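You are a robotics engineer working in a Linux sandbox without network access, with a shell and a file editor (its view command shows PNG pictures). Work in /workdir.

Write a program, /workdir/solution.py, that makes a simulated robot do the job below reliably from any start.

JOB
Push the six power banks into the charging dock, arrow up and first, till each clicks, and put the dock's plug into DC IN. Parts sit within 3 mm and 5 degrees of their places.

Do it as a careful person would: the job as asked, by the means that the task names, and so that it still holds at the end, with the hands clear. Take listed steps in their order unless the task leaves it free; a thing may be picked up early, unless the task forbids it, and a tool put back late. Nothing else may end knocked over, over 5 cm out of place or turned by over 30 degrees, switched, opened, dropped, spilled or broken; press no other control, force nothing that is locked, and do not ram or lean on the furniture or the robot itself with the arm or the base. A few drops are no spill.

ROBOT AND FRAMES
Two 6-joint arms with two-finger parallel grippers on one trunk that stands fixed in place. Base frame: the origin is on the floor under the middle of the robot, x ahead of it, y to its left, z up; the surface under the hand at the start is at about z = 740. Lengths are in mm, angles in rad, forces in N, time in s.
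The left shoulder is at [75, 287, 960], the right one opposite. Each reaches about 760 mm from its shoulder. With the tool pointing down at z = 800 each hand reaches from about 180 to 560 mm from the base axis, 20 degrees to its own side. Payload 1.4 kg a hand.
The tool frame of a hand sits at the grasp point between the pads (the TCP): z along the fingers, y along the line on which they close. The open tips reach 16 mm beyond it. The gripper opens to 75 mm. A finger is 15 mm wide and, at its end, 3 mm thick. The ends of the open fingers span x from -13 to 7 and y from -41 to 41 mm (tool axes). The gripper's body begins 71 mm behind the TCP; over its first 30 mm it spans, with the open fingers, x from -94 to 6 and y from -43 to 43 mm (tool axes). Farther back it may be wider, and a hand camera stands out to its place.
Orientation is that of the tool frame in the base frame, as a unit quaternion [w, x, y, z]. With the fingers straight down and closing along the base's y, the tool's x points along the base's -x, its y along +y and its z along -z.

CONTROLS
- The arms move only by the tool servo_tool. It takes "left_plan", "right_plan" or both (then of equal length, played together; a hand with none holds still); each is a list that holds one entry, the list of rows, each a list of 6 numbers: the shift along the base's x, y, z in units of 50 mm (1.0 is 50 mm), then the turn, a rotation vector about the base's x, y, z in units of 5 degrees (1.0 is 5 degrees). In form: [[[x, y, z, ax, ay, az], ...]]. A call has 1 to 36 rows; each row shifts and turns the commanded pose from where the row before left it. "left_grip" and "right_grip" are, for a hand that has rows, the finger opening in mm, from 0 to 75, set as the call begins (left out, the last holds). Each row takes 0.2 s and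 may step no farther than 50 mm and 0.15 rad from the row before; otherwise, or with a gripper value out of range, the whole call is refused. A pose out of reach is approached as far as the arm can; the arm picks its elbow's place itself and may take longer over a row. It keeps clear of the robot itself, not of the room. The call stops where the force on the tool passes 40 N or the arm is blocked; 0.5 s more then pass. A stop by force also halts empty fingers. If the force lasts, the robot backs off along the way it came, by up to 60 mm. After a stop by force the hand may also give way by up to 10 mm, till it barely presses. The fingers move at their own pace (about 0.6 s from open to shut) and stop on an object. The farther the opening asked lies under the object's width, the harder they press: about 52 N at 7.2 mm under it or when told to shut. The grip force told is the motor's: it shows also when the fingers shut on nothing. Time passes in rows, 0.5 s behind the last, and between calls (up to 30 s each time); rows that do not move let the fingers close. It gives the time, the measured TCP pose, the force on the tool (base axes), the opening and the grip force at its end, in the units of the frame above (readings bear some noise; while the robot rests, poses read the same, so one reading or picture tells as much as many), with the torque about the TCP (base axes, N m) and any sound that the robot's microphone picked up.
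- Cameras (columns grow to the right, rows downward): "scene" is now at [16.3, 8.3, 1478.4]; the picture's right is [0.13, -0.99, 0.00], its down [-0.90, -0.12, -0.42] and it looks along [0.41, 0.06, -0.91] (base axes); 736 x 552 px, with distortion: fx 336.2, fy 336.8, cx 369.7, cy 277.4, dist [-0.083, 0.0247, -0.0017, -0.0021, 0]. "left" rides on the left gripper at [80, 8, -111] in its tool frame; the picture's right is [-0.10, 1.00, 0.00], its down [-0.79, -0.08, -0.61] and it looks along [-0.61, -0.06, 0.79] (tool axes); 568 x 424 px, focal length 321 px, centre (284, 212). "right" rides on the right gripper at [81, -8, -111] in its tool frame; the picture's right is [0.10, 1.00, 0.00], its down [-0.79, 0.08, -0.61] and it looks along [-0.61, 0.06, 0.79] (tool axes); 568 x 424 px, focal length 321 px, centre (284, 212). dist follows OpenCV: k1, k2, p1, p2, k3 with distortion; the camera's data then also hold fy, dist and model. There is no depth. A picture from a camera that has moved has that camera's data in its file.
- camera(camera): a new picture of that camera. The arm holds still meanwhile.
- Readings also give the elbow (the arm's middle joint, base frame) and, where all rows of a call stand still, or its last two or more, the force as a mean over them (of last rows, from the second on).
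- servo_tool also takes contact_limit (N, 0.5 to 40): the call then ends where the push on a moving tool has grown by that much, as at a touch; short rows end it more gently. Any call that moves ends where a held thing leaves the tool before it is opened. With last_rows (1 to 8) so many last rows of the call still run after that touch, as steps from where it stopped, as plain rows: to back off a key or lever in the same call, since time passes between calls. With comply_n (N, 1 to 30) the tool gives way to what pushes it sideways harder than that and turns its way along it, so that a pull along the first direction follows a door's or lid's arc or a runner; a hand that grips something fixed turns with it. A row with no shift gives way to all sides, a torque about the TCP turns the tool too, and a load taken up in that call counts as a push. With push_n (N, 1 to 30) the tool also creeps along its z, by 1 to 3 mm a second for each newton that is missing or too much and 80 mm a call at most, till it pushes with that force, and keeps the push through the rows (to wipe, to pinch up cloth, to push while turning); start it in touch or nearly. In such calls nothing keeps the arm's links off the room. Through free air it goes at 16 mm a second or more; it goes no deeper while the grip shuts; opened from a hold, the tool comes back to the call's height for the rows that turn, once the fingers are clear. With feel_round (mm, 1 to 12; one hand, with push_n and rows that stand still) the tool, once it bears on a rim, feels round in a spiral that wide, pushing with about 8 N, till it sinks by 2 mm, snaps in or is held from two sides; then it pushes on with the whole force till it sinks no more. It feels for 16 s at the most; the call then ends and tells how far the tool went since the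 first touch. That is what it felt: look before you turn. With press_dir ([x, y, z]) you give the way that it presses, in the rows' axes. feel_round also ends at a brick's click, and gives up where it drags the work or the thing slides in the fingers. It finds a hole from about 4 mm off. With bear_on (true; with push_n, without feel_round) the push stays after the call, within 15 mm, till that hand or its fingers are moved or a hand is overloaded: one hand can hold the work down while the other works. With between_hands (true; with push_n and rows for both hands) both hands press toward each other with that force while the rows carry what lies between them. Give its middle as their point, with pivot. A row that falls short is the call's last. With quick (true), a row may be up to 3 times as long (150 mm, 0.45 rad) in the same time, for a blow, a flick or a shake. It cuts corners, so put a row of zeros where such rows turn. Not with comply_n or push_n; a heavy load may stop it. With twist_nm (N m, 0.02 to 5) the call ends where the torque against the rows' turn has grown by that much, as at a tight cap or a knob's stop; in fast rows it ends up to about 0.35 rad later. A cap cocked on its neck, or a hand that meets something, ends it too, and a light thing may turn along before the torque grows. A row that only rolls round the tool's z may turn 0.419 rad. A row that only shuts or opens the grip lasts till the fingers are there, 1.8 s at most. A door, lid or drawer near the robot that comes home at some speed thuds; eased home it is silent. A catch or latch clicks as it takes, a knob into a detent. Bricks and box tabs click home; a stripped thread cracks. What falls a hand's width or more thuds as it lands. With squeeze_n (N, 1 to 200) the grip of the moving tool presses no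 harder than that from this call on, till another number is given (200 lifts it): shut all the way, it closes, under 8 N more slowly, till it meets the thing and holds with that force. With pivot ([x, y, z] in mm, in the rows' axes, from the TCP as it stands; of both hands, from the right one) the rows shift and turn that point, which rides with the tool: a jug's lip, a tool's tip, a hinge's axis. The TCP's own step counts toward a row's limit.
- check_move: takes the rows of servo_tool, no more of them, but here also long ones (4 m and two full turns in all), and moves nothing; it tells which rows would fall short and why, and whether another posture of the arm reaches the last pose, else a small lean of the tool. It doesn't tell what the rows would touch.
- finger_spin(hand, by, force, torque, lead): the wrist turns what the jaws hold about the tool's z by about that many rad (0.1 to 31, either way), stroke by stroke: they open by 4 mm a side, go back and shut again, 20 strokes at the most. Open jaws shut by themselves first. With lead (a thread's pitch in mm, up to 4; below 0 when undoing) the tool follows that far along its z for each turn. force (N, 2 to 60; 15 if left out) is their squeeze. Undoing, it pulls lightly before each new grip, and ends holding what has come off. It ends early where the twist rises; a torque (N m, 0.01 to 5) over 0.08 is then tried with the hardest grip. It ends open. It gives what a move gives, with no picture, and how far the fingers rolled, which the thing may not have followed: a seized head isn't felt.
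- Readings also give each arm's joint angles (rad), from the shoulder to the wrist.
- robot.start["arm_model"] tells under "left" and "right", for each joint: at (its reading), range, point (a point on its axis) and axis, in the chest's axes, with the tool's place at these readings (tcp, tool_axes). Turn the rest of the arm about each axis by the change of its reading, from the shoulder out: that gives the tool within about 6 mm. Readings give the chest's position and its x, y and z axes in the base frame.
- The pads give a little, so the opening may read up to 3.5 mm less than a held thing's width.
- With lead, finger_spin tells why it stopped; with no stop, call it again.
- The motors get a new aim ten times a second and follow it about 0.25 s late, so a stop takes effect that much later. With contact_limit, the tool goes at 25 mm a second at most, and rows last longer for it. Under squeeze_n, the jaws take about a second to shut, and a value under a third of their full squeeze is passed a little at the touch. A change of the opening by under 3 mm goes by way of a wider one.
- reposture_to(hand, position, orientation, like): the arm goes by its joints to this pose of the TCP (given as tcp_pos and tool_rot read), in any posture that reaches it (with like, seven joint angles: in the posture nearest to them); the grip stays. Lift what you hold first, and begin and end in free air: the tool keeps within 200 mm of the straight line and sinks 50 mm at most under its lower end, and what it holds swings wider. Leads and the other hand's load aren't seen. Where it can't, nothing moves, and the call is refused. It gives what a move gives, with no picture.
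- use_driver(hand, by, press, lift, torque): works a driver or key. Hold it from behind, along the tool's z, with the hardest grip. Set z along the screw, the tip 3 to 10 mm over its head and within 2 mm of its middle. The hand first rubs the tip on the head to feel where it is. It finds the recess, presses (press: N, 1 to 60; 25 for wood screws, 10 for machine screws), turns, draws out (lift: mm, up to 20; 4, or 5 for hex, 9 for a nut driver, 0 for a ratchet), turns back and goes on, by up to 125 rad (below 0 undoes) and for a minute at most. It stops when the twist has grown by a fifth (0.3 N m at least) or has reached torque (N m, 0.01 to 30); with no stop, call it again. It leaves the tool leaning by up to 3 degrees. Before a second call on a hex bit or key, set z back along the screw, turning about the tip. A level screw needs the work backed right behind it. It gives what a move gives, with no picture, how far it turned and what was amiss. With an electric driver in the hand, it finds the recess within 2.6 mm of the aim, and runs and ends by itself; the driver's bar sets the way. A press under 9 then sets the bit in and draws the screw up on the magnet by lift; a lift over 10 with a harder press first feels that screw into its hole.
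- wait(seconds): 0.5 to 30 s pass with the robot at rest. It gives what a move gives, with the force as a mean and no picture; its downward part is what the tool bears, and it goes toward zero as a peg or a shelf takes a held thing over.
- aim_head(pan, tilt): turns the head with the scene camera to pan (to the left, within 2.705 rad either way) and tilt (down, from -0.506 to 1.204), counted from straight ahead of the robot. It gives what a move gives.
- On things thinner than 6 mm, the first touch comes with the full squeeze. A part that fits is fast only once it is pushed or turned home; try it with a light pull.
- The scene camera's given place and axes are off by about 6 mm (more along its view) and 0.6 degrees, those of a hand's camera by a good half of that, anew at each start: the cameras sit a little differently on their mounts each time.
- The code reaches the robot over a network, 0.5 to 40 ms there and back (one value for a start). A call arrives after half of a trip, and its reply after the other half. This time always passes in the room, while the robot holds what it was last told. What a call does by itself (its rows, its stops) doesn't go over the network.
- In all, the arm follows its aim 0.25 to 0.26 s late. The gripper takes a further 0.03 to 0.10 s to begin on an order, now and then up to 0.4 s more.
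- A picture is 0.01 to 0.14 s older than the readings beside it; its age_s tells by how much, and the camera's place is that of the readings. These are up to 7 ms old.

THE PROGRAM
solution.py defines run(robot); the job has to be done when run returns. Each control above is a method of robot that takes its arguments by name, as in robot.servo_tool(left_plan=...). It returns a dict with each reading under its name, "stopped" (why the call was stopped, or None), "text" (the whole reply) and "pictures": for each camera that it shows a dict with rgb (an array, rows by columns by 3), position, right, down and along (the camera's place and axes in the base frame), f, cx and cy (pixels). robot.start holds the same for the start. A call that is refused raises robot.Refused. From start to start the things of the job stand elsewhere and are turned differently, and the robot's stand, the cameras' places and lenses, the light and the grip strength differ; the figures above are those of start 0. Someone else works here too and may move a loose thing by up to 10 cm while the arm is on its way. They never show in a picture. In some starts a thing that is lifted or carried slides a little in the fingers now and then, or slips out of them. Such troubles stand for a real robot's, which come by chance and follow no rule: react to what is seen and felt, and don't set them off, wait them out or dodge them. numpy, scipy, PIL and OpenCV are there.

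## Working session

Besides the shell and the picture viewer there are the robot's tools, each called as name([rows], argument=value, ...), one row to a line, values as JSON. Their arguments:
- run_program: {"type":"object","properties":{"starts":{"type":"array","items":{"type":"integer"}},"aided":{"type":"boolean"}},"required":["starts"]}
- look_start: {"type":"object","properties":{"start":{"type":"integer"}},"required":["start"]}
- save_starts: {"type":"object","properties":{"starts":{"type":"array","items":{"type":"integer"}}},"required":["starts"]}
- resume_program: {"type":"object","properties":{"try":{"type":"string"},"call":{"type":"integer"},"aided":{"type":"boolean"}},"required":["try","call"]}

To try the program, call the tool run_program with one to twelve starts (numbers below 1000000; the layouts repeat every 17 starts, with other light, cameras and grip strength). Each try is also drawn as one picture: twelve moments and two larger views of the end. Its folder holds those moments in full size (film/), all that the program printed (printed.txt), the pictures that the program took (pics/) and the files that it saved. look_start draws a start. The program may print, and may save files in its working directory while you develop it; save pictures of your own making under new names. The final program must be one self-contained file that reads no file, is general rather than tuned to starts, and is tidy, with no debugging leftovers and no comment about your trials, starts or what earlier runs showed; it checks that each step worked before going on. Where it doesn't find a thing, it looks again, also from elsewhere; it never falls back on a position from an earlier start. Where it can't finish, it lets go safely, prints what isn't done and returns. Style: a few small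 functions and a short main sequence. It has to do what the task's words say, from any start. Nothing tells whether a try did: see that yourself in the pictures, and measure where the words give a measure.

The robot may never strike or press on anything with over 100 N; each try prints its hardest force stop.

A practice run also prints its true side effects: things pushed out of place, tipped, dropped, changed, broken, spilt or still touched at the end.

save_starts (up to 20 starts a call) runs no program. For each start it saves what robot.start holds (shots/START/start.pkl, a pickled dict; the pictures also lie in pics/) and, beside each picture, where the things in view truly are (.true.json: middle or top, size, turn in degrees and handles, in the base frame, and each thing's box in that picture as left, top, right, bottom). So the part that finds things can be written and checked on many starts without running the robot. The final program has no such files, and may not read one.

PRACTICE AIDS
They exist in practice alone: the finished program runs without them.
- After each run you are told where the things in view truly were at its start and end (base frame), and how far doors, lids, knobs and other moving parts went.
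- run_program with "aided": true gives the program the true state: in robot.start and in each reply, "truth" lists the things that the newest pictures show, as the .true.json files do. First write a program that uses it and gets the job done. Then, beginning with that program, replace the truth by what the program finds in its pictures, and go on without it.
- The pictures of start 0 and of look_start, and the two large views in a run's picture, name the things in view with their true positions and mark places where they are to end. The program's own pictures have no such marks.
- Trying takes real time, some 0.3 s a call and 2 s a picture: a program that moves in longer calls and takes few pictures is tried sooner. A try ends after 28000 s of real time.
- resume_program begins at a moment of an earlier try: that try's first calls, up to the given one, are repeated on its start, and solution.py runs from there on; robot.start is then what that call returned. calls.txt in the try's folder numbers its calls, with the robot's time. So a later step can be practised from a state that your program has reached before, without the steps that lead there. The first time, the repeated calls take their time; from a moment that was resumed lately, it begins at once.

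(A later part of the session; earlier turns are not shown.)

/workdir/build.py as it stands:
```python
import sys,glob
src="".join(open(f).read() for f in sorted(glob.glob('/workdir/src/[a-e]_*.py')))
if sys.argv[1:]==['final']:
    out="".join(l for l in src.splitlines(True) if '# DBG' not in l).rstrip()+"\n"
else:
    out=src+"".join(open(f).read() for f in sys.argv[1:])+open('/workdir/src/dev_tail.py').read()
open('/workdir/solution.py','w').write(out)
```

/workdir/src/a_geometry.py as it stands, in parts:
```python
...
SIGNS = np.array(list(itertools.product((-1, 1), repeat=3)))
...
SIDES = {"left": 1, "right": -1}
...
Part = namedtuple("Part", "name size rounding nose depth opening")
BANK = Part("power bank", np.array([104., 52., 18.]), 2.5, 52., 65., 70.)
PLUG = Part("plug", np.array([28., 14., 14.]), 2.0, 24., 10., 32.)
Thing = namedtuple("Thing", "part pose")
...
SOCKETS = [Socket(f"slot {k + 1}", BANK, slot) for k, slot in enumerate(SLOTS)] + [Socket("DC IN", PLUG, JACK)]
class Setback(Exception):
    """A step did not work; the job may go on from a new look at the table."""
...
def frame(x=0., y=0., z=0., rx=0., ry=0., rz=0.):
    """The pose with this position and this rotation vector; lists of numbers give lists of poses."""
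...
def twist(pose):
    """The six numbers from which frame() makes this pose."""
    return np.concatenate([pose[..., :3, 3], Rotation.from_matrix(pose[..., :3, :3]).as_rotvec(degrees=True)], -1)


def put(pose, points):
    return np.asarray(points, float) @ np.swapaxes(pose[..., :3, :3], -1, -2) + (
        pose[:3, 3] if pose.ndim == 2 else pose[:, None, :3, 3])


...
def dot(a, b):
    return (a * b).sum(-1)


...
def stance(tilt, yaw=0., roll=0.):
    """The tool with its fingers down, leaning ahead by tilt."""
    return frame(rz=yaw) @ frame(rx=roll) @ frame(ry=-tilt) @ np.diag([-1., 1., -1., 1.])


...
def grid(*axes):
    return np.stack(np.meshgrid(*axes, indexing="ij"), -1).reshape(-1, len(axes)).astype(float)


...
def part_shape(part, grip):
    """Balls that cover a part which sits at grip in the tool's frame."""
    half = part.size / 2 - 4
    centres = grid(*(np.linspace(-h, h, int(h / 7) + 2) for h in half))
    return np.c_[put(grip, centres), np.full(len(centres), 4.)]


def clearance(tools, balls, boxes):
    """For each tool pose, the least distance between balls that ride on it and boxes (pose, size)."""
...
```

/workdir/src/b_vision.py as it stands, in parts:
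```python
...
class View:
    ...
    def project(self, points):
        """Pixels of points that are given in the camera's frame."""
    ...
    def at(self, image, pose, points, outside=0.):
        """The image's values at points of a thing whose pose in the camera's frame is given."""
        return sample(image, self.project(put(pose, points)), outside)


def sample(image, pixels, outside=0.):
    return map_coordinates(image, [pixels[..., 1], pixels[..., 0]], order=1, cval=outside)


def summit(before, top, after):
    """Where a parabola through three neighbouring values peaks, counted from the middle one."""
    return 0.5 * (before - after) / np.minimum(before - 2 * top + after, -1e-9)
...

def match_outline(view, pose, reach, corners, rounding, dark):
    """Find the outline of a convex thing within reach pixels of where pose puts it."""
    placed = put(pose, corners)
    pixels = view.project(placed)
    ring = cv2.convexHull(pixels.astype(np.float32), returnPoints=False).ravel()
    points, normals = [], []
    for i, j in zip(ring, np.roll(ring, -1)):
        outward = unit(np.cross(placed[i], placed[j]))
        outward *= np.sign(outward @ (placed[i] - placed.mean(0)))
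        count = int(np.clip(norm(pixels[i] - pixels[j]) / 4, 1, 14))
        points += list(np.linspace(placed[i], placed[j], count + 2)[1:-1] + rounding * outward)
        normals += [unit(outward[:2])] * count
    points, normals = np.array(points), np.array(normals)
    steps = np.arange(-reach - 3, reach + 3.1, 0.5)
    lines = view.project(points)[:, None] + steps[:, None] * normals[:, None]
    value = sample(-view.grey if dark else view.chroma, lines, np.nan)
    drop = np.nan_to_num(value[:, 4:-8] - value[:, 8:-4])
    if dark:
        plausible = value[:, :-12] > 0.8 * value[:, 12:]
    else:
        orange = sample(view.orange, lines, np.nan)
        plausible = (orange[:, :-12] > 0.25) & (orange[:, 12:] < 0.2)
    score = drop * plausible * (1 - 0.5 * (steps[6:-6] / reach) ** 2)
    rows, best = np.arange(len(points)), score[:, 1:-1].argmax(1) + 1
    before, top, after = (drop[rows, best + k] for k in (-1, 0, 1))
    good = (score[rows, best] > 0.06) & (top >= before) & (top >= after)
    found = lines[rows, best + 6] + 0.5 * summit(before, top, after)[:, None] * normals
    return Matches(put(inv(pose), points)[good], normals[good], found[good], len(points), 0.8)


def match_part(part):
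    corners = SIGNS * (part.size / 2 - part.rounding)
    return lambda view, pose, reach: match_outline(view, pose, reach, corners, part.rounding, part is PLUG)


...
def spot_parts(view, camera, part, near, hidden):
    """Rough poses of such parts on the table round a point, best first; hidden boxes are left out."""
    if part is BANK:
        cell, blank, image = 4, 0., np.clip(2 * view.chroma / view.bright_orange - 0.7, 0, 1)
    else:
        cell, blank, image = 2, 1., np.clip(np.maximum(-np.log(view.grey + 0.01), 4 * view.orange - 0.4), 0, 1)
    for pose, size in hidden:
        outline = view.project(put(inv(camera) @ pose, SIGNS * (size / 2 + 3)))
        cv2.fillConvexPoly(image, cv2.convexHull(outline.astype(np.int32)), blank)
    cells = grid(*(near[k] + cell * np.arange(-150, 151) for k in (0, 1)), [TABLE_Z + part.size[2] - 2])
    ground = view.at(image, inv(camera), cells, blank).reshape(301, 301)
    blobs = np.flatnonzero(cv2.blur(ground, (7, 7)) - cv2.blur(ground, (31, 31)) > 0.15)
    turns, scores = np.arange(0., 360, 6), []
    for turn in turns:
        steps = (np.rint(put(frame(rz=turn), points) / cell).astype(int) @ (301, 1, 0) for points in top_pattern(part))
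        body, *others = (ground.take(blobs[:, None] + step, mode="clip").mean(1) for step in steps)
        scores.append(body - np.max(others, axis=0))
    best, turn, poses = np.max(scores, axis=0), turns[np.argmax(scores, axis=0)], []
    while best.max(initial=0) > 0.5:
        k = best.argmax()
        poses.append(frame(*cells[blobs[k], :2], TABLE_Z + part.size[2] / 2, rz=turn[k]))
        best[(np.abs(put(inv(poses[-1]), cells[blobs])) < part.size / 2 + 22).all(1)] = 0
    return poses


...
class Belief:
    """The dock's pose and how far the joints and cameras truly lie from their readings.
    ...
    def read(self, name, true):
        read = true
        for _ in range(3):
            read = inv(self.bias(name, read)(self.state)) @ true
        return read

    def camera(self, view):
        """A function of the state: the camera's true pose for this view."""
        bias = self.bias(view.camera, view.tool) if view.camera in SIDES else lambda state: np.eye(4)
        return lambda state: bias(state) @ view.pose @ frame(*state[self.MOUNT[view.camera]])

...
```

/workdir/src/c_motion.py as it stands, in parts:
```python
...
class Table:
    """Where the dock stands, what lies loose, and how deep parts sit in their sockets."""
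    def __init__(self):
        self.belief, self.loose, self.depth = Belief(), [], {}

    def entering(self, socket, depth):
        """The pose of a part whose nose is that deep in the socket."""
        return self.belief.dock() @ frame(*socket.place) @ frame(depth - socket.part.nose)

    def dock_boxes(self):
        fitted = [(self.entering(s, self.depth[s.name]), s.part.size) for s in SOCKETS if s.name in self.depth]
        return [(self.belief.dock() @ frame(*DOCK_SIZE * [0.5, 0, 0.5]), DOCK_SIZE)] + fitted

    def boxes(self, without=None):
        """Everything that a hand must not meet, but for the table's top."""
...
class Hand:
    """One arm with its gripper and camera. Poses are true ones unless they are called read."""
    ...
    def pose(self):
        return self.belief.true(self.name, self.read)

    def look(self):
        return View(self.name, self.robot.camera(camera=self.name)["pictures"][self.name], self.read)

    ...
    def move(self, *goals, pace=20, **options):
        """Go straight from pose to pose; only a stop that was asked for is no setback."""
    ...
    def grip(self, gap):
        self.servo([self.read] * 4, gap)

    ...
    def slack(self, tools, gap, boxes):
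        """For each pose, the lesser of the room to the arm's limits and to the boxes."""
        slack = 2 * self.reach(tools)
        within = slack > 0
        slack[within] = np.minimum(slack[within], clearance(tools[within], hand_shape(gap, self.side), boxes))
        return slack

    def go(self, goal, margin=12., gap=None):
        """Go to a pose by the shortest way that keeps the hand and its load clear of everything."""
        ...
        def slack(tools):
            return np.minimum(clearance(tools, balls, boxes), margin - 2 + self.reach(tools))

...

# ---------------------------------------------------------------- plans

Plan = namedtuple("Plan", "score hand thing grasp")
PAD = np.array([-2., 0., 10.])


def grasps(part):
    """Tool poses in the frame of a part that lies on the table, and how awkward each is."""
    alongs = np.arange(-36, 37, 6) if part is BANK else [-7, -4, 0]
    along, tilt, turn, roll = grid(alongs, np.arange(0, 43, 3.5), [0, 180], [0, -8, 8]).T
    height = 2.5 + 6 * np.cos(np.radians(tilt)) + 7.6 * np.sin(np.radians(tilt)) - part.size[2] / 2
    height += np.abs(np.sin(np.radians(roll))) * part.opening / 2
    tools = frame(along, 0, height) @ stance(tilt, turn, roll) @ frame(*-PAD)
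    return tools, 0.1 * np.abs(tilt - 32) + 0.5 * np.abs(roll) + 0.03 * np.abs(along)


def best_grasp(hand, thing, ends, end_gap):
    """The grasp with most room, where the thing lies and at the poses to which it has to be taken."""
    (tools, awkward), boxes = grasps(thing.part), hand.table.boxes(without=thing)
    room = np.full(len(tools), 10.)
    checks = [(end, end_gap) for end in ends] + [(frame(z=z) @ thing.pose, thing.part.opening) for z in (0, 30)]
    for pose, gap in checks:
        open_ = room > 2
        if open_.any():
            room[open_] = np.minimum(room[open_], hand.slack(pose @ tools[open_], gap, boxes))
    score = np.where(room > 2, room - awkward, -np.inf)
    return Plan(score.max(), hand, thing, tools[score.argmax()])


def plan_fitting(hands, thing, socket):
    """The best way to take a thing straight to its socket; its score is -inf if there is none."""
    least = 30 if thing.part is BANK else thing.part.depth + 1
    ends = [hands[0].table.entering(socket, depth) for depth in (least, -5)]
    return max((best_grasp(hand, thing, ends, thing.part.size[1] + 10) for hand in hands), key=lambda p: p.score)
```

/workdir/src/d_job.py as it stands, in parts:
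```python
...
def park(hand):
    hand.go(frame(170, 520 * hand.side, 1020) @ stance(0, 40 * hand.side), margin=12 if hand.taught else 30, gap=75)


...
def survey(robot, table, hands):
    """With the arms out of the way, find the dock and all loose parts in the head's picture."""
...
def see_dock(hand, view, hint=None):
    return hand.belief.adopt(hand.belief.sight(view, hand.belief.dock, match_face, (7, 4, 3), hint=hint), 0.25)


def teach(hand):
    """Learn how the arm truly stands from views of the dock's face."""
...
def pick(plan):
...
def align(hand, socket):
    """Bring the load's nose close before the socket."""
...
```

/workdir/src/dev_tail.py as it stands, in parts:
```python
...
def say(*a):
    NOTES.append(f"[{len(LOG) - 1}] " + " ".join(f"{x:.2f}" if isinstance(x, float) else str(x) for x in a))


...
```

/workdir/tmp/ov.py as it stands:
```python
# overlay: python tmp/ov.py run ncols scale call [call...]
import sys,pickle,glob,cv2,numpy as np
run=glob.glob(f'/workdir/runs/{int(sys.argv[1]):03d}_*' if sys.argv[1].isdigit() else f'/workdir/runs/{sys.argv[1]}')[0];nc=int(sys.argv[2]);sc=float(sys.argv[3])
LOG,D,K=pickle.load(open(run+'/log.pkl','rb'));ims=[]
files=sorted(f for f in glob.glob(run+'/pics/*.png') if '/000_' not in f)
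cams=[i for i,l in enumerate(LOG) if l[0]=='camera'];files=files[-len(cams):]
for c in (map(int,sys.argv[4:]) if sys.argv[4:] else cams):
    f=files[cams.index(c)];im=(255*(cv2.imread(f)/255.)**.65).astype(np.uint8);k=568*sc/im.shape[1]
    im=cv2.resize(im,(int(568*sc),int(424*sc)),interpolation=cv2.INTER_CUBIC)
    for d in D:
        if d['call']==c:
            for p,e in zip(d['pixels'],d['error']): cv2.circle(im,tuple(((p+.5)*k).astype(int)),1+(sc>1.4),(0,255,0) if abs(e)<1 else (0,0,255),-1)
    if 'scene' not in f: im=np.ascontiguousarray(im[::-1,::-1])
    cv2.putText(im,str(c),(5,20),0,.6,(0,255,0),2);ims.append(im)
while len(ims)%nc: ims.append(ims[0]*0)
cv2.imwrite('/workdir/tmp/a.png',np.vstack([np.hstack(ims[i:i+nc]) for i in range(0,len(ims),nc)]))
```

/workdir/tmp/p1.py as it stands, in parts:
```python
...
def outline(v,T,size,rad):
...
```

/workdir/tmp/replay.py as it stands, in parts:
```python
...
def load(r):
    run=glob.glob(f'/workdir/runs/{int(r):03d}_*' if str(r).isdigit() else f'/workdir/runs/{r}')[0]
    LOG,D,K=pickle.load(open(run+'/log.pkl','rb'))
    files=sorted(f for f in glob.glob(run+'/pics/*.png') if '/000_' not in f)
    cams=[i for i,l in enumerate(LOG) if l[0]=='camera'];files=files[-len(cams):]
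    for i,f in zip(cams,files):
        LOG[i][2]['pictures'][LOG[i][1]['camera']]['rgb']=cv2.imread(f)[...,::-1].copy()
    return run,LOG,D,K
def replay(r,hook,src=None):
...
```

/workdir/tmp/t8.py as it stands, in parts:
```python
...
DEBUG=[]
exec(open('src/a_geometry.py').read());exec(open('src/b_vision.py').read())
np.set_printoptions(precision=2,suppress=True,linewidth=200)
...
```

```bash
cd /workdir && python - <<'E'
import re
s=open('src/a_geometry.py').read()
s=s.replace('2.5, 52., 65., 70.)','2.5, 52., 67., 70.)')
open('src/a_geometry.py','w').write(s)
s=open('src/c_motion.py').read()
s=s.replace('alongs = np.arange(-36, 37, 6) if part is BANK else [-7, -4, 0]','alongs = [-40, -35, -28, -20, -10, 0, 10, 20, 30] if part is BANK else [-6, -3, 0]')
s=s.replace('''    least = 30 if thing.part is BANK else thing.part.depth + 1
    ends = [hands[0].table.entering(socket, depth) for depth in (least, -5)]
    return max((best_grasp(hand, thing, ends, thing.part.size[1] + 10) for hand in hands), key=lambda p: p.score)
''','''    plans = []
    for hand, (depth, bonus) in itertools.product(hands, [(thing.part.depth, 5)] + [(36, 0)] * (thing.part is BANK)):
        plan = best_grasp(hand, thing, [hand.table.entering(socket, d) for d in (depth, -5)], thing.part.size[1] + 10)
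        plans.append(plan._replace(score=plan.score + bonus))
    return max(plans, key=lambda plan: plan.score)
''')
open('src/c_motion.py','w').write(s)
E
cat > tmp/dev2.py <<'E'
def dev_run(robot):
    table = Table(); hands = [Hand(robot, n, table) for n in SIDES]
    survey(robot, table, hands)
    for h in hands: teach(h); park(h)
    survey(robot, table, hands)
    plug = [t for t in table.loose if t.part is PLUG][0]
    hand = hands[1]
    for tool in (plug.pose @ frame(20,0,45) @ stance(-20), plug.pose @ frame(0,-10,45) @ stance(20,65)):
        hand.go(tool); view = hand.look(); see_dock(hand, view)
    for socket, rise in zip(SOCKETS[:4], (0, 0, 0.3, 0)):
        survey(robot, table, hands)
        plans = [plan_fitting(hands, t, socket) for t in table.loose if t.part is BANK]
        plan = max(plans, key=lambda p: p.score)
        say(socket.name, [round(p.score,1) for p in plans], plan.hand.name, twist(plan.grasp @ frame(*PAD) @ inv(stance(0))))
        pick(plan); hand = plan.hand
        align(hand, socket)
        def at(): return twist(inv(table.entering(socket, 0)) @ hand.pose() @ hand.load.pose)
        r = hand.move(table.entering(socket, 15) @ inv(hand.load.pose), pace=3, contact_limit=12); say(at())
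        r = hand.move(table.entering(socket, 58) @ inv(hand.load.pose), pace=4, contact_limit=15); say(at(), r[hand.name+'_ft_force'])
        for k in range(3):
            r = hand.move(frame(z=rise*25) @ table.entering(socket, 85) @ inv(hand.load.pose), pace=3, contact_limit=15+5*k); say(at(), r[hand.name+'_ft_force'])
            if r.get('heard'): break
        view = hand.look(); see_dock(hand, view)
        table.depth[socket.name] = at()[0]; hand.load=None; hand.grip(63); say(twist(hand.pose()))
        hand.move(frame(z=30) @ hand.pose() @ frame(z=-15))
    survey(robot, table, hands)
E
python build.py tmp/dev2.py
```

```text
(no output)
```

run_program(starts=[6])

```text
start 6: the program ran to its end; ended at 105 s after 52 calls; force stops 0; side effects: none; picture: runs/011_start6/film.png
truly, at the start (base frame, mm): rental power bank middle [569.0, 288.0, 749.0], turned -101.0 degrees; rental power bank middle [534.0, 412.0, 749.0], turned -107.0 degrees; rental power bank middle [330.0, 241.0, 749.0], turned -55.0 degrees; rental power bank middle [382.0, 375.0, 749.0], turned -90.0 degrees; rental power bank middle [375.0, 95.0, 749.0], turned -24.0 degrees; rental power bank middle [392.0, -78.0, 749.0], turned -157.0 degrees; dock plug middle [466.0, -215.0, 747.0], turned -92.0 degrees
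truly, at the end (base frame, mm): rental power bank middle [569.0, 288.0, 749.0], turned -101.0 degrees; rental power bank middle [534.0, 412.0, 749.0], turned -107.0 degrees; rental power bank middle [330.0, 241.0, 749.0], turned -55.0 degrees; rental power bank middle [382.0, 375.0, 749.0], turned -90.0 degrees; rental power bank middle [397.0, 132.0, 749.0], turned -23.0 degrees; rental power bank middle [521.0, 150.0, 774.0], turned -90.0 degrees; dock cord middle [514.0, -309.0, 743.0]; dock leaflet middle [753.0, 223.0, 873.0], turned -90.0 degrees
Traceback (most recent call last):
  File "solution.py", line 857, in run
    _run(Logged(robot))
    ~~~~^^^^^^^^^^^^^^^
  File "solution.py", line 809, in dev_run
    pick(plan); hand = plan.hand
    ~~~~^^^^^^
  File "solution.py", line 768, in pick
    found = see_lying(hand, thing)
  File "solution.py", line 743, in see_lying
    raise Setback(f"the {thing.part.name} is no longer where it was")
<run_path>.Setback: the power bank is no longer where it was
```

```bash
cd /workdir; cut -c1-150 runs/011*/notes.txt
```

```text
[23] slot 1 [np.float64(12.7), np.float64(9.0), np.float64(11.8), np.float64(12.7), np.float64(12.7), np.float64(12.7)] left [-40.     0.     2.93   0
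[25] lying 0.92 [ 3.04 -0.77 -0.01 -0.   -0.05 -1.  ]
[27] lying 0.97 [ 2.1   0.94 -0.11  0.02  0.05  0.31]
[29] down [ 0.76  0.31  0.07 -0.06  0.09  0.  ]
[30] gap 51.50
[33] held 0.70 [ 0.54 -1.33  0.87  0.08  0.2  -0.72]
[33] align (np.True_, True) [-16.02  -3.64   1.76   0.39   0.38  -1.32]
[35] held 0.73 [ 0.19 -0.23 -0.   -0.09 -0.06 -0.09]
[35] align (np.True_, True) [-3.53 -1.58  1.2  -0.03 -0.16  0.2 ]
[37] held 0.59 [ 3.63 -0.39  0.83 -0.47 -3.34 -1.58]
[37] align (np.True_, True) [ 1.13 -2.77  6.3  -0.72 -3.67 -1.54]
[39] held 0.70 [-3.75  0.32 -0.52  0.48  3.29  1.41]
[39] align (np.True_, True) [-6.16  2.32 -3.84  0.67  3.16  1.37]
[41] held 0.81 [-0.29  0.11 -0.43  0.16  0.02  0.17]
[41] align (np.True_, True) [-4.35 -0.12 -0.69 -0.06  0.04  0.14]
[42] STOP stopped in row 6 (left hand): the force on the tool changed by as much as was asked; the commanded pose now li
[42] [ 1.6   0.4  -3.2   0.25  0.68  0.02]
[43] [54.05  0.33 -0.26 -0.06  0.27 -0.07] [1.9, -2.3, -2.8]
[44] STOP stopped in row 9 (left hand): the force on the tool changed by as much as was asked; the commanded pose now li
[44] HEARD snap
[44] [68.96 -0.08 -1.98  0.11  1.53 -0.12] [4.6, -1.6, -0.2]
[46] [475.01 150.68 782.91  -1.21 142.97   0.28]
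[50] slot 2 [np.float64(9.1), np.float64(13.0), np.float64(13.0), np.float64(13.0), np.float64(13.0)] right [-35.     0.     3.04   0.   -42.     0.  
[52] Traceback (most recent call last):
  File "solution.py", line 857, in run
    _run(Logged(robot))
    ~~~~^^^^^^^^^^^^^^^
  File "solution.py", line 809, in dev_run
    pick(plan); hand = plan.hand
    ~~~~^^^^^^
  File "solution.py", line 768, in pick
    found = see_lying(hand, thing)
  File "solution.py", line 743, in see_lying
    raise Setback(f"the {thing.part.name} is no longer where it was")
<run_path>.Setback: the power bank is no longer where it was
```

```bash
cd /workdir && grep -n camera runs/011*/calls.txt | cut -c1-40 | tr '\n' ';'; python tmp/ov.py 11 3 1 33 35 37 39 41 45
```

```text
3:3 7.7 s camera;5:5 12.3 s camera;7:7 15.6 s camera;10:10 26.1 s camera;12:12 28.6 s camera;16:16 35.9 s camera;18:18 41.1 s camera;20:20 45.0 s camera;23:23 50.7 s camera;25:25 58.4 s camera;27:27 59.9 s camera;33:33 70.0 s camera;35:35 72.2 s camera;37:37 74.6 s camera;39:39 77.1 s camera;41:41 79.4 s camera;45:45 87.5 s camera;50:50 96.8 s camera;52:52 104.7 s camera;
```

View /workdir/tmp/a.png

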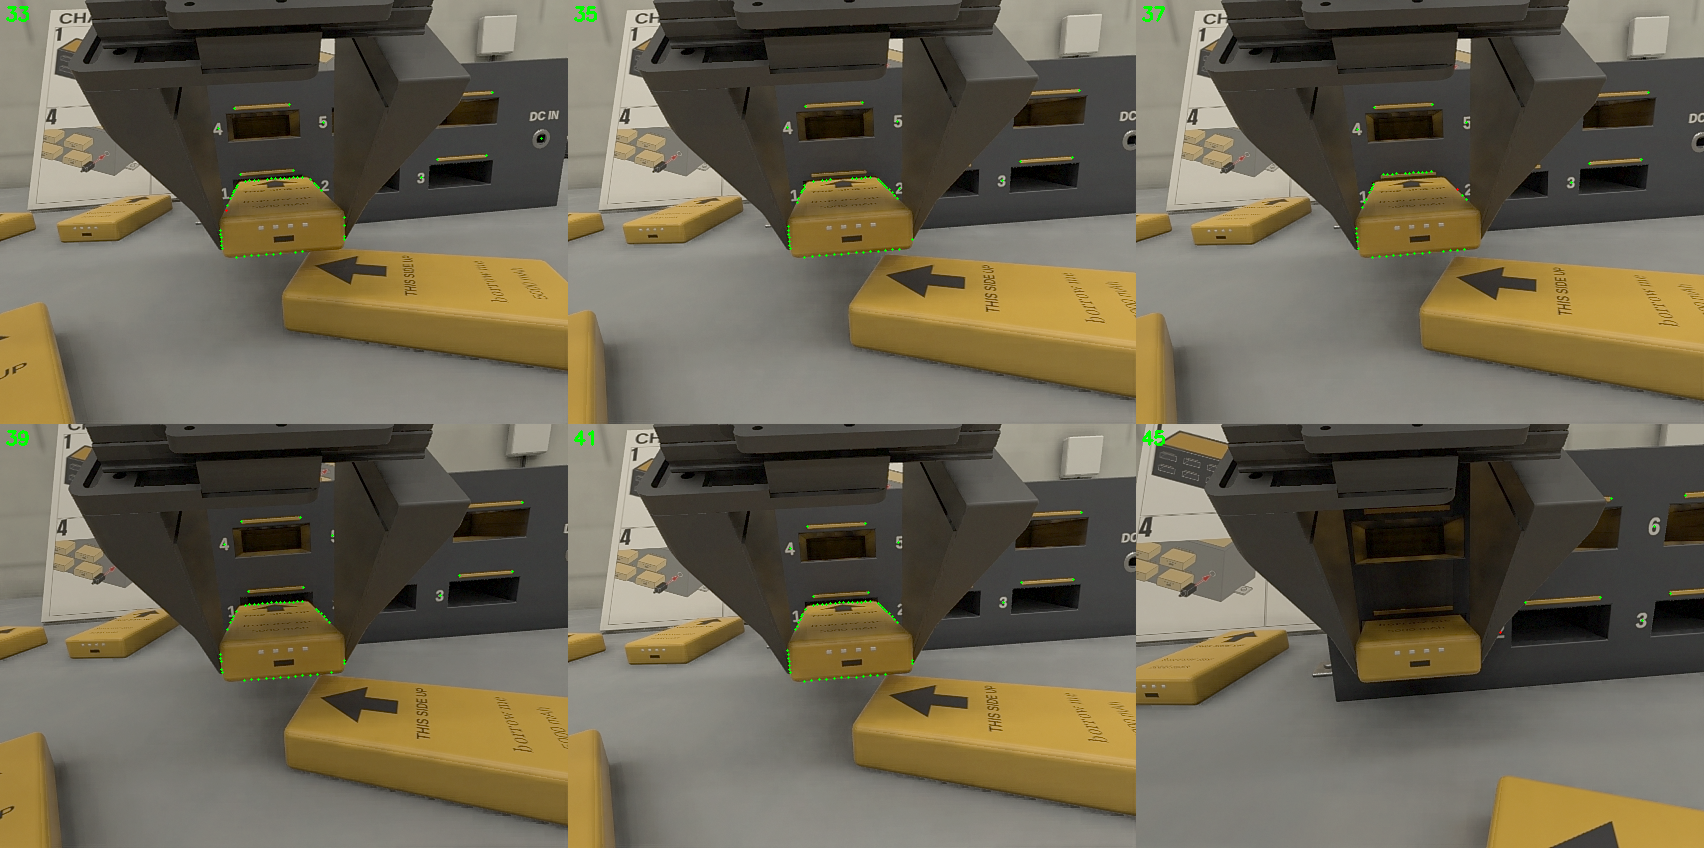

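```bash
cd /workdir && python tmp/ov.py 11 2 1.4 18 20
```

```text
(no output)
```

View /workdir/tmp/a.png

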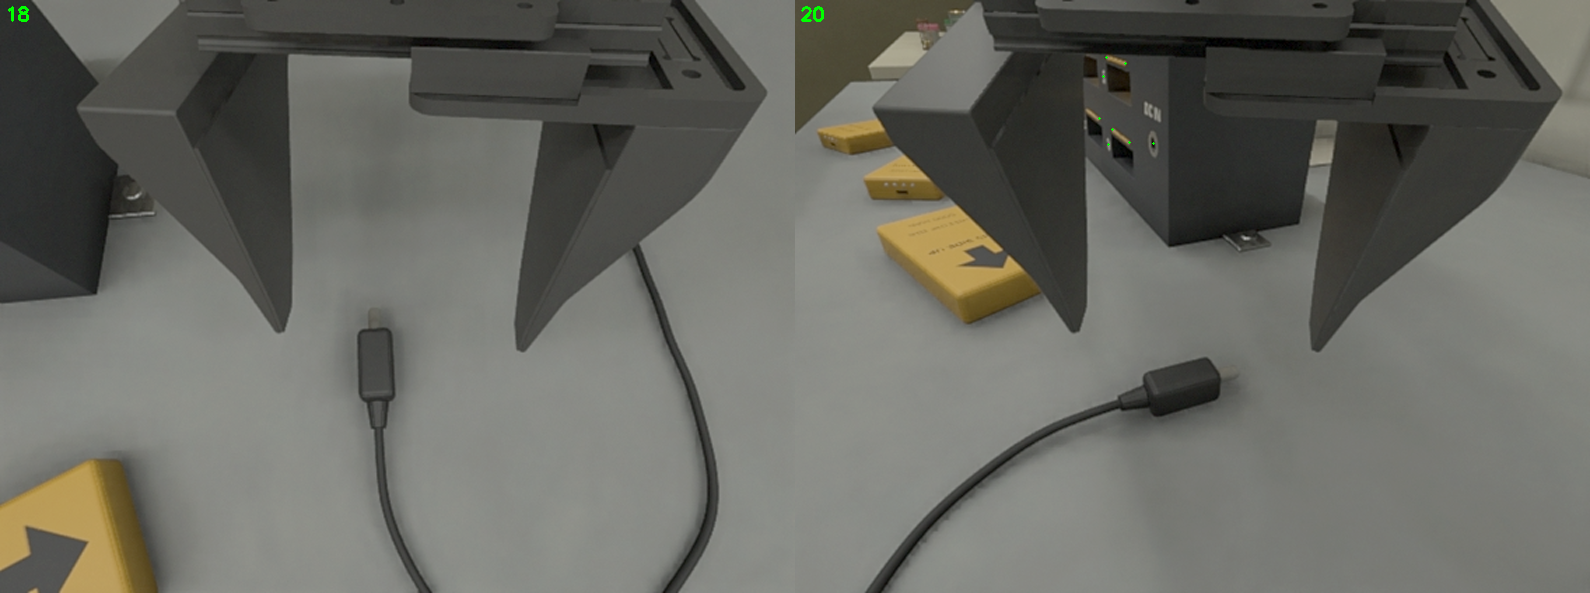

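```bash
cd /workdir && cat > tmp/t13.py <<'E'
import sys;sys.path.insert(0,'tmp');from replay import *
from scipy.optimize import least_squares
V={}
def hook(n,name,g,l):
    if n in (19,21):
        b=l['table'].belief;v=l['view'];V[n]=(v,b.camera(v)(b.state),l['plug'].pose,b.dock())
    if n>21: raise Halt
g=replay(11,hook);globals().update({k:v for k,v in g.items() if k[0]!='_' and k not in('replay',)})
ims=[]
for n,(v,cam,pose,dock) in V.items():
    x=np.r_[0,0,0,28,14.]
    for reach in (10,6,3,3,3):
        P=inv(cam)@pose@frame(x[0],x[1],0,0,0,x[2]);size=np.array([x[3],x[4],x[4]])
        m=match_outline(v,P,reach,SIGNS*(size/2-2),2,True)
        def e(y):
            s=np.array([y[3],y[4],y[4]])
            return dot(v.project(put(inv(cam)@pose@frame(y[0],y[1],0,0,0,y[2]),m.points*s/size))-m.pixels,m.normals)
        x=least_squares(e,x,loss='cauchy',f_scale=.5).x
    print(n,x,'in dock frame',twist(inv(dock)@pose@frame(x[0],x[1],0,0,0,x[2])),np.std(e(x)),len(m.points))
    P=inv(cam)@pose@frame(x[0],x[1],0,0,0,x[2]);c=v.project(P[:3,3]).astype(int)
    im=cv2.resize((np.clip(v.grey,0,1.3)/1.3*255).astype(np.uint8)[c[1]-50:c[1]+50,c[0]-50:c[0]+50],None,fx=7,fy=7,interpolation=cv2.INTER_CUBIC);im=cv2.cvtColor(im,cv2.COLOR_GRAY2BGR)
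    for p in v.project(put(P,grid([14,20,22,24,26,-14,-24],[-2.75,2.75],[0]))): cv2.circle(im,tuple(((p-c+50.5)*7).astype(int)),2,(0,255,0),-1)
    for p in m.pixels: cv2.circle(im,tuple(((p-c+50.5)*7).astype(int)),2,(0,0,255),-1)
    ims.append(im)
cv2.imwrite('tmp/a.png',np.hstack(ims))
E
python tmp/t13.py
```

```text
19 [ 0.75 -0.41  3.68 26.44 13.48] in dock frame [ -46.34 -265.48    6.07    0.     -0.     -1.43] 0.16360692509105398 28
21 [ 1.23  0.2   2.5  27.09 13.03] in dock frame [ -44.92 -264.51    7.     -0.01   -0.01   -2.52] 0.28666701499594327 29
```

View /workdir/tmp/a.png

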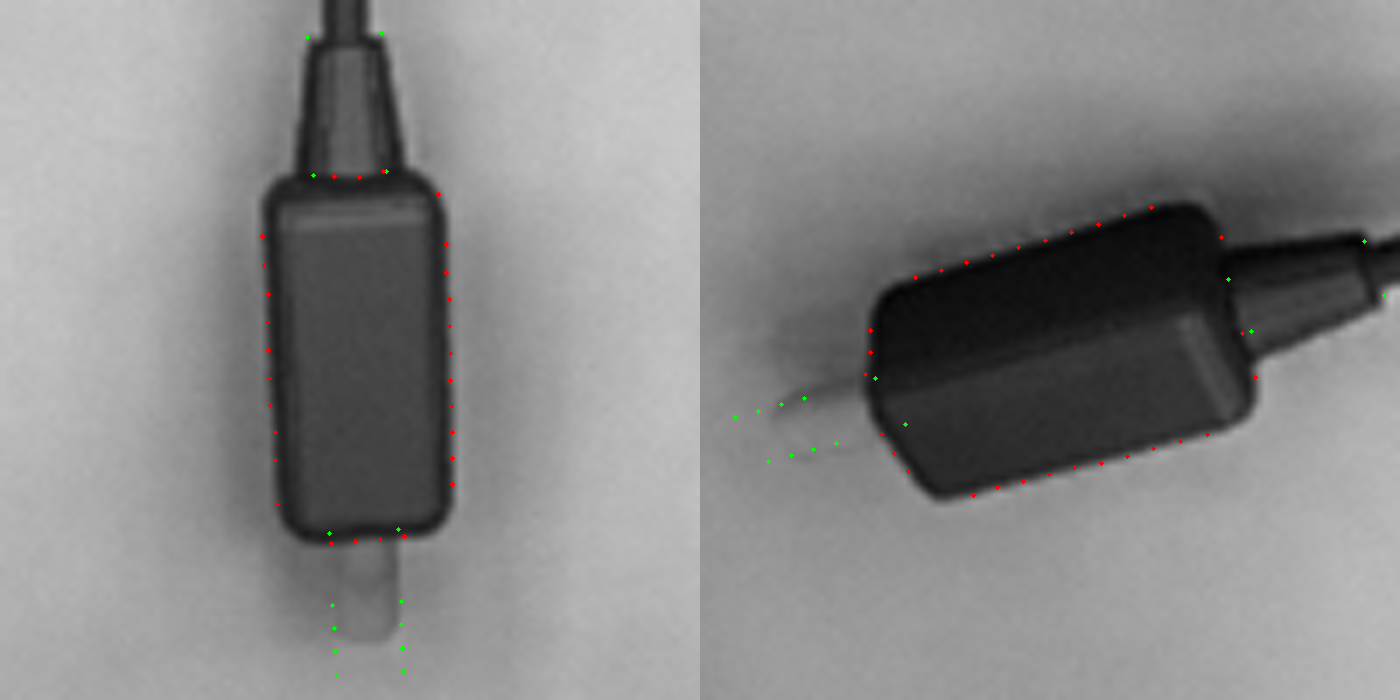

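```bash
cd /workdir && python - <<'E'
s=open('src/a_geometry.py').read()
s=s.replace('PLUG = Part("plug", np.array([28., 14., 14.]), 2.0, 24., 10., 32.)','PLUG = Part("plug", np.array([27., 13.3, 13.3]), 2.0, 23.5, 10., 32.)')
open('src/a_geometry.py','w').write(s)

s=open('src/b_vision.py').read()
s=s.replace('''def match_outline(view, pose, reach, corners, rounding, dark):
    """Find the outline of a convex thing within reach pixels of where pose puts it."""''','''def match_outline(view, pose, reach, corners, rounding, dark, upto=np.inf):
    """Find the outline of a convex thing, as far as x = upto, within reach pixels of where pose puts it."""''')
s=s.replace('''    points, normals = np.array(points), np.array(normals)
    steps''','''    shown = put(inv(pose), points)[:, 0] < upto
    points, normals = np.array(points)[shown], np.array(normals)[shown]
    steps''')
s=s.replace('''def match_part(part):
    corners = SIGNS * (part.size / 2 - part.rounding)
    return lambda view, pose, reach: match_outline(view, pose, reach, corners, part.rounding, part is PLUG)
''','''def match_part(part, depth=-99):
    corners, upto = SIGNS * (part.size / 2 - part.rounding), part.nose - depth - 2
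    return lambda view, pose, reach: match_outline(view, pose, reach, corners, part.rounding, part is PLUG, upto)
''')
s=s.replace('''        return sample(image, self.project(put(pose, points)), outside)

''','''        return sample(image, self.project(put(pose, points)), outside)

    def cover(self, image, pose, size, value):
        """Paint a box, whose pose in the camera's frame is given, into the image."""
        corners = put(pose, SIGNS * size / 2)
        if corners[:, 2].min() > 10:
            cv2.fillConvexPoly(image, cv2.convexHull(np.rint(self.project(corners)).astype(np.int32)), value)

''')
s=s.replace('''        outline = view.project(put(inv(camera) @ pose, SIGNS * (size / 2 + 3)))
        cv2.fillConvexPoly(image, cv2.convexHull(outline.astype(np.int32)), blank)
''','''        view.cover(image, inv(camera) @ pose, size + 6, blank)
''')
open('src/b_vision.py','w').write(s)
E
grep -n "cover" -A4 src/b_vision.py | head -30; python - <<'E'
import pickle,numpy as np
L=pickle.load(open('/workdir/tmp/lay.pkl','rb'));print(type(L),len(L));x=L[0] if not isinstance(L,dict) else L[list(L)[0]];print({k:(np.round(v,1) if k!='pic' else '') for k,v in x.items()} if isinstance(x,dict) else [type(v) for v in x])
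E
```

```text
43:    def cover(self, image, pose, size, value):
44-        """Paint a box, whose pose in the camera's frame is given, into the image."""
45-        corners = put(pose, SIGNS * size / 2)
46-        if corners[:, 2].min() > 10:
47-            cv2.fillConvexPoly(image, cv2.convexHull(np.rint(self.project(corners)).astype(np.int32)), value)
--
190:        view.cover(image, inv(camera) @ pose, size + 6, blank)
191-    cells = grid(*(near[k] + cell * np.arange(-150, 151) for k in (0, 1)), [TABLE_Z + part.size[2] - 2])
192-    ground = view.at(image, inv(camera), cells, blank).reshape(301, 301)
193-    blobs = np.flatnonzero(cv2.blur(ground, (7, 7)) - cv2.blur(ground, (31, 31)) > 0.15)
194-    turns, scores = np.arange(0., 360, 6), []
<class 'dict'> 17
{'D': array([[  1. ,   0. ,   0. , 406.3],
       [ -0. ,   1. ,   0. , -51.1],
       [  0. ,   0. ,   1. , 740. ],
       [  0. ,   0. ,   0. ,   1. ]]), 'B': array([[[ 1.00e+00, -2.00e-01,  0.00e+00,  4.38e+02],
        [ 2.00e-01,  1.00e+00,  0.00e+00,  2.03e+02],
        [ 0.00e+00,  0.00e+00,  1.00e+00,  7.49e+02],
        [ 0.00e+00,  0.00e+00,  0.00e+00,  1.00e+00]],

       [[ 1.00e+00,  2.00e-01,  0.00e+00,  4.98e+02],
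        [-2.00e-01,  1.00e+00, -0.00e+00,  3.33e+02],
        [-0.00e+00,  0.00e+00,  1.00e+00,  7.49e+02],
        [ 0.00e+00,  0.00e+00,  0.00e+00,  1.00e+00]],

       [[ 8.00e-01, -6.00e-01,  0.00e+00,  2.77e+02],
        [ 6.00e-01,  8.00e-01,  0.00e+00,  1.31e+02],
        [ 0.00e+00,  0.00e+00,  1.00e+00,  7.49e+02],
        [ 0.00e+00,  0.00e+00,  0.00e+00,  1.00e+00]],

       [[ 9.00e-01,  5.00e-01,  0.00e+00,  3.27e+02],
        [-5.00e-01,  9.00e-01, -0.00e+00,  3.29e+02],
        [-0.00e+00,  0.00e+00,  1.00e+00,  7.49e+02],
        [ 0.00e+00,  0.00e+00,  0.00e+00,  1.00e+00]],

       [[ 2.00e-01, -1.00e+00,  0.00e+00,  2.12e+02],
        [ 1.00e+00,  2.00e-01,  0.00e+00, -1.50e+01],
        [ 0.00e+00,  0.00e+00,  1.00e+00,  7.49e+02],
        [ 0.00e+00,  0.00e+00,  0.00e+00,  1.00e+00]],

       [[ 2.00e-01,  1.00e+00,  0.00e+00,  3.44e+02],
        [-1.00e+00,  2.00e-01, -0.00e+00, -4.80e+01],
        [-0.00e+00,  0.00e+00,  1.00e+00,  7.49e+02],
        [ 0.00e+00,  0.00e+00,  0.00e+00,  1.00e+00]]]), 'plug': array([[   1.,   -0.,    0.,  365.],
       [   0.,    1.,    0., -269.],
       [   0.,    0.,    1.,  747.],
       [   0.,    0.,    0.,    1.]]), 'pic': ''}
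```

```bash
cd /workdir && python - <<'E'
s=open('src/c_motion.py').read()
i=s.index('# ---------------------------------------------------------------- plans')
s=s[:i]+'''# ---------------------------------------------------------------- plans

# A hand takes a thing by a grasp to its socket or, if a spot is given, to that spot on the table.
Plan = namedtuple("Plan", "score hand thing grasp spot", defaults=[None])
PAD = np.array([-2., 0., 10.])
PART_WAY = 36.


def grasps(part):
    """Tool poses in the frame of a part that lies on the table, and how awkward each is."""
    alongs = [-40, -35, -28, -20, -10, 0, 10, 20, 30] if part is BANK else [-6, -3, 0]
    along, tilt, turn, roll = grid(alongs, np.arange(0, 43, 3.5), [0, 180], [0, -8, 8]).T
    height = 2.5 + 6 * np.cos(np.radians(tilt)) + 7.6 * np.sin(np.radians(tilt)) - part.size[2] / 2
    height += np.abs(np.sin(np.radians(roll))) * part.opening / 2
    tools = frame(along, 0, height) @ stance(tilt, turn, roll) @ frame(*-PAD)
    return tools, 0.1 * np.abs(tilt - 32) + 0.5 * np.abs(roll) + 0.03 * np.abs(along) + turn / 180


def best_grasp(hand, thing, ends, gap):
    """The grasp with most room, where the thing is and at the poses to which it has to be taken."""
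    (tools, awkward), boxes = grasps(thing.part), hand.table.boxes(without=thing)
    room = np.full(len(tools), 10.)
    checks = [(end, thing.part.size[1] + 10) for end in ends] + [(frame(z=z) @ thing.pose, gap) for z in (0, 30)]
    for pose, gap in checks:
        roomy = room > 2
        if roomy.any():
            room[roomy] = np.minimum(room[roomy], hand.slack(pose @ tools[roomy], gap, boxes))
    score = np.where(room > 2, room - awkward, -np.inf)
    return Plan(score.max(), hand, thing, tools[score.argmax()])


def best(plans):
    return max(plans, key=lambda plan: plan.score)


def plan_fitting(hands, thing, socket):
    """The best way to take a thing straight to its socket; its score is -inf if there is none."""
    part, plans = thing.part, []
    for hand, (depth, bonus) in itertools.product(hands, [(part.depth, 4), (min(PART_WAY, part.depth), 0)]):
        plan = best_grasp(hand, thing, [hand.table.entering(socket, d) for d in (depth, -5)], part.opening)
        plans.append(plan._replace(score=plan.score + bonus))
    return best(plans)


def free_spots(table, thing):
    """Free places for a thing on the table before the dock, the nearest and straightest first."""
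    x, y, turn = grid([-90, -130, -170, -210], np.arange(-175, 176, 35), [0, -25, 25, -50, 50]).T
    spots = table.belief.dock() @ frame(x, y, thing.part.size[2] / 2, rz=turn)
    free = clearance(spots, part_shape(thing.part, np.eye(4)), table.boxes(without=thing)) > 22
    cost = norm(spots[:, :3, 3] - thing.pose[:3, 3], axis=1) + 3 * np.abs(turn)
    return [spots[k] for k in cost.argsort() if free[k] and spots[k, 0, 3] > 280]


def plan_relay(hands, thing, socket):
    """The best way to move a thing to a spot from which it can be taken to its socket."""
    table, loose, plans = hands[0].table, hands[0].table.loose, [Plan(-np.inf, None, None, None)]
    for spot in free_spots(table, thing):
        table.loose = [other for other in loose if other is not thing]
        plan = best(best_grasp(hand, thing, [spot, frame(z=25) @ spot], thing.part.opening) for hand in hands)
        if plan.score > plans[-1].score:
            score = min(plan.score, plan_fitting(hands, Thing(thing.part, spot), socket).score - 2)
            plans.append(best([plans[-1], plan._replace(score=score, spot=spot)]))
        table.loose = loose
        if plans[-1].score > 7 - len(plans) / 10:
            break
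    return plans[-1]


def choose(hands, socket):
    """The next move for a socket. Things close before the dock go first, while there is room round them."""
    table = hands[0].table
    things = [thing for thing in table.loose if thing.part is socket.part]
    for planner in (plan_fitting, plan_relay):
        plans = []
        for thing in things:
            plan = planner(hands, thing, socket)
            close = clearance(thing.pose[None], part_shape(thing.part, np.eye(4)), table.dock_boxes())[0] < 60
            plans.append(plan._replace(score=plan.score + 6 * close))
        if things and best(plans).score > -np.inf:
            return best(plans)
    raise Setback(f"no {socket.part.name} is within reach")


'''
s=s.replace('''        self.belief, self.loose, self.depth = Belief(), [], {}
''','''        self.belief, self.loose, self.depth, self.done = Belief(), [], {}, set()
''')
open('src/c_motion.py','w').write(s)
E
cat > tmp/t14.py <<'E'
import sys,glob,pickle,time
exec("".join(open(f).read() for f in sorted(glob.glob('/workdir/src/[a-c]_*.py'))))
np.set_printoptions(precision=0,suppress=True,linewidth=200)
L=pickle.load(open('tmp/lay.pkl','rb'))
class R: start={f'{n}_{k}':v for n in SIDES for k,v in dict(tool_rot=[0,0,1,0],tcp_pos=[200,0,1000],finger_gap=75).items()}
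def desc(p):
    g=p.grasp@frame(*PAD);z=g[:3,2];return f"{p.hand.name[0]}{p.score:.0f}/a{g[0,3]:.0f}t{np.degrees(np.arctan2(abs(z[0]),-z[2])):.0f}"+('r' if abs(z[1])>.05 else '')+('B' if g[1,1]<0 else '')
for k in (map(int,sys.argv[1:]) if sys.argv[1:] else L):
    l=L[k];t=Table();t.belief.first_dock=l['D'];hands=[Hand(R,n,t) for n in SIDES];t0=time.time()
    t.loose=[Thing(BANK,b) for b in l['B']]+[Thing(PLUG,l['plug']@frame(-5))];out=[]
    for s in SOCKETS:
        try:
            while True:
                p=choose(hands,s);t.loose=[o for o in t.loose if o is not p.thing]
                if p.spot is None: break
                out.append('('+desc(p)+'>'+str(twist(inv(l['D'])@p.spot)[[0,1,5]]).replace(' ','').replace('.',',')+')');t.loose.append(Thing(s.part,p.spot))
            full=p.hand.slack((t.entering(s,s.part.depth)@p.grasp)[None],s.part.size[1]+10,t.boxes())[0]>2
            out.append(desc(p)+('' if full else '+'+desc(best(best_grasp(h,Thing(BANK,t.entering(s,36)),[t.entering(s,67)],64) for h in hands))));t.depth[s.name]=s.part.depth
        except Setback as e: out.append('FAIL')
    print(k,f'{time.time()-t0:.0f}s',' '.join(out),flush=True)
E
(python tmp/t14.py 0 1 2 3 4 5 6 7 > tmp/o1.txt & python tmp/t14.py 8 9 10 11 12 13 14 15 16 > tmp/o2.txt; wait); cat tmp/o1.txt tmp/o2.txt
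```

```text
0 21s l8/a0t42r+l8/a-35t42 l7/a-10t35+l8/a-35t42 l7/a-10t35+l8/a-35t42 l10/a-10t32+l9/a-40t32 r6/a-40t0+l9/a-40t32 (l0/a30t35rB>[-90,175,50,]) l19/a-40t32 r13/a-6t38
1 74s l18/a-35t42 l14/a-10t38+l8/a-35t42 l12/a-35t42 l9/a-10t28+l9/a-40t32 l7/a-28t7+l9/a-40t32 (l8/a-40t18rB>[-130,-105,-0,]) l19/a-40t32 l5/a-6t42r
2 11s l14/a-35t42r l12/a-35t42 r12/a-35t42 r13/a-40t32 r11/a-40t24 r9/a-10t38+r9/a-40t32 r13/a-6t38
3 13s r13/a-10t35+l8/a-35t42 l7/a-10t35+l8/a-35t42 l7/a-10t35+l8/a-35t42 l18/a-40t28 r7/a-10t18+l9/a-40t32 r-5/a-28t0r+l9/a-40t32 r13/a-6t38
4 63s l15/a-20t35+l8/a-35t42 l12/a-35t42 r12/a-35t42 l13/a-40t32 r-3/a-35t0r+l9/a-40t32 FAIL r13/a-6t38
5 12s l7/a-10t35+l8/a-35t42 l6/a-10t35r+l8/a-35t42 r2/a0t42r+r8/a-35t42 l7/a-35t35r r3/a-35t0r+l9/a-40t32 r-5/a-28t0r+r9/a-40t32 r13/a-6t38
6 11s l18/a-40t38 r18/a-35t42 l12/a-35t42 l13/a-40t32 l13/a-40t32 r12/a-40t24 r13/a-6t38
7 11s r12/a-35t42 l12/a-35t42 r12/a-40t38 l19/a-40t32 l13/a-40t32 l10/a0t39r+r9/a-40t32 r13/a-6t38
8 15s l7/a-10t35+l8/a-35t42 r13/a-10t35+l8/a-35t42 l6/a-10t38+l8/a-35t42 l12/a-40t32 l12/a-40t35r r-5/a-28t0r+l9/a-40t32 r13/a-6t38
9 13s r13/a-10t35+l8/a-35t42 l7/a-10t35+l8/a-35t42 l7/a-10t35+l8/a-35t42 l12/a-40t24 l5/a-10t28r+l9/a-40t32 r-5/a-28t0r+l9/a-40t32 r13/a-6t38
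10 13s l18/a-35t42 r18/a-35t42 l12/a-35t42 l13/a-40t32 l10/a-40t21 l6/a-35t4+l9/a-40t32 r13/a-6t38
11 13s l18/a-35t42 r18/a-35t42 l12/a-35t42 l13/a-40t32 l13/a-40t32 r-1/a-28t0+r9/a-40t32 r13/a-6t38
12 24s r18/a-35t42 l18/a-35t42 l12/a-35t42 l13/a-40t32 r4/a-35t0+l9/a-40t32 (l7/a30t24>[-130,175,25,]) r9/a-10t28+l9/a-40t32 r13/a-6t38
13 9s l18/a-35t42 l12/a-35t42 l12/a-35t42 l13/a-40t32 l13/a-40t32 r13/a-40t32 r13/a-6t38
14 11s r12/a-35t42 l12/a-35t42 l12/a-35t42 l18/a-35t32 l10/a-10t32+l9/a-40t32 l9/a-10t35+r9/a-40t32 r13/a-6t38
15 13s r18/a-40t38 l18/a-35t42 l15/a-28t32+l8/a-35t42 l15/a-10t24+l9/a-40t32 l13/a-40t32 l13/a-40t32 r13/a-6t38
16 11s l18/a-35t42 r18/a-35t42 l12/a-35t42 l13/a-40t32 l13/a-40t32 l-0/a-10t14r+l9/a-40t32 r13/a-6t38
```

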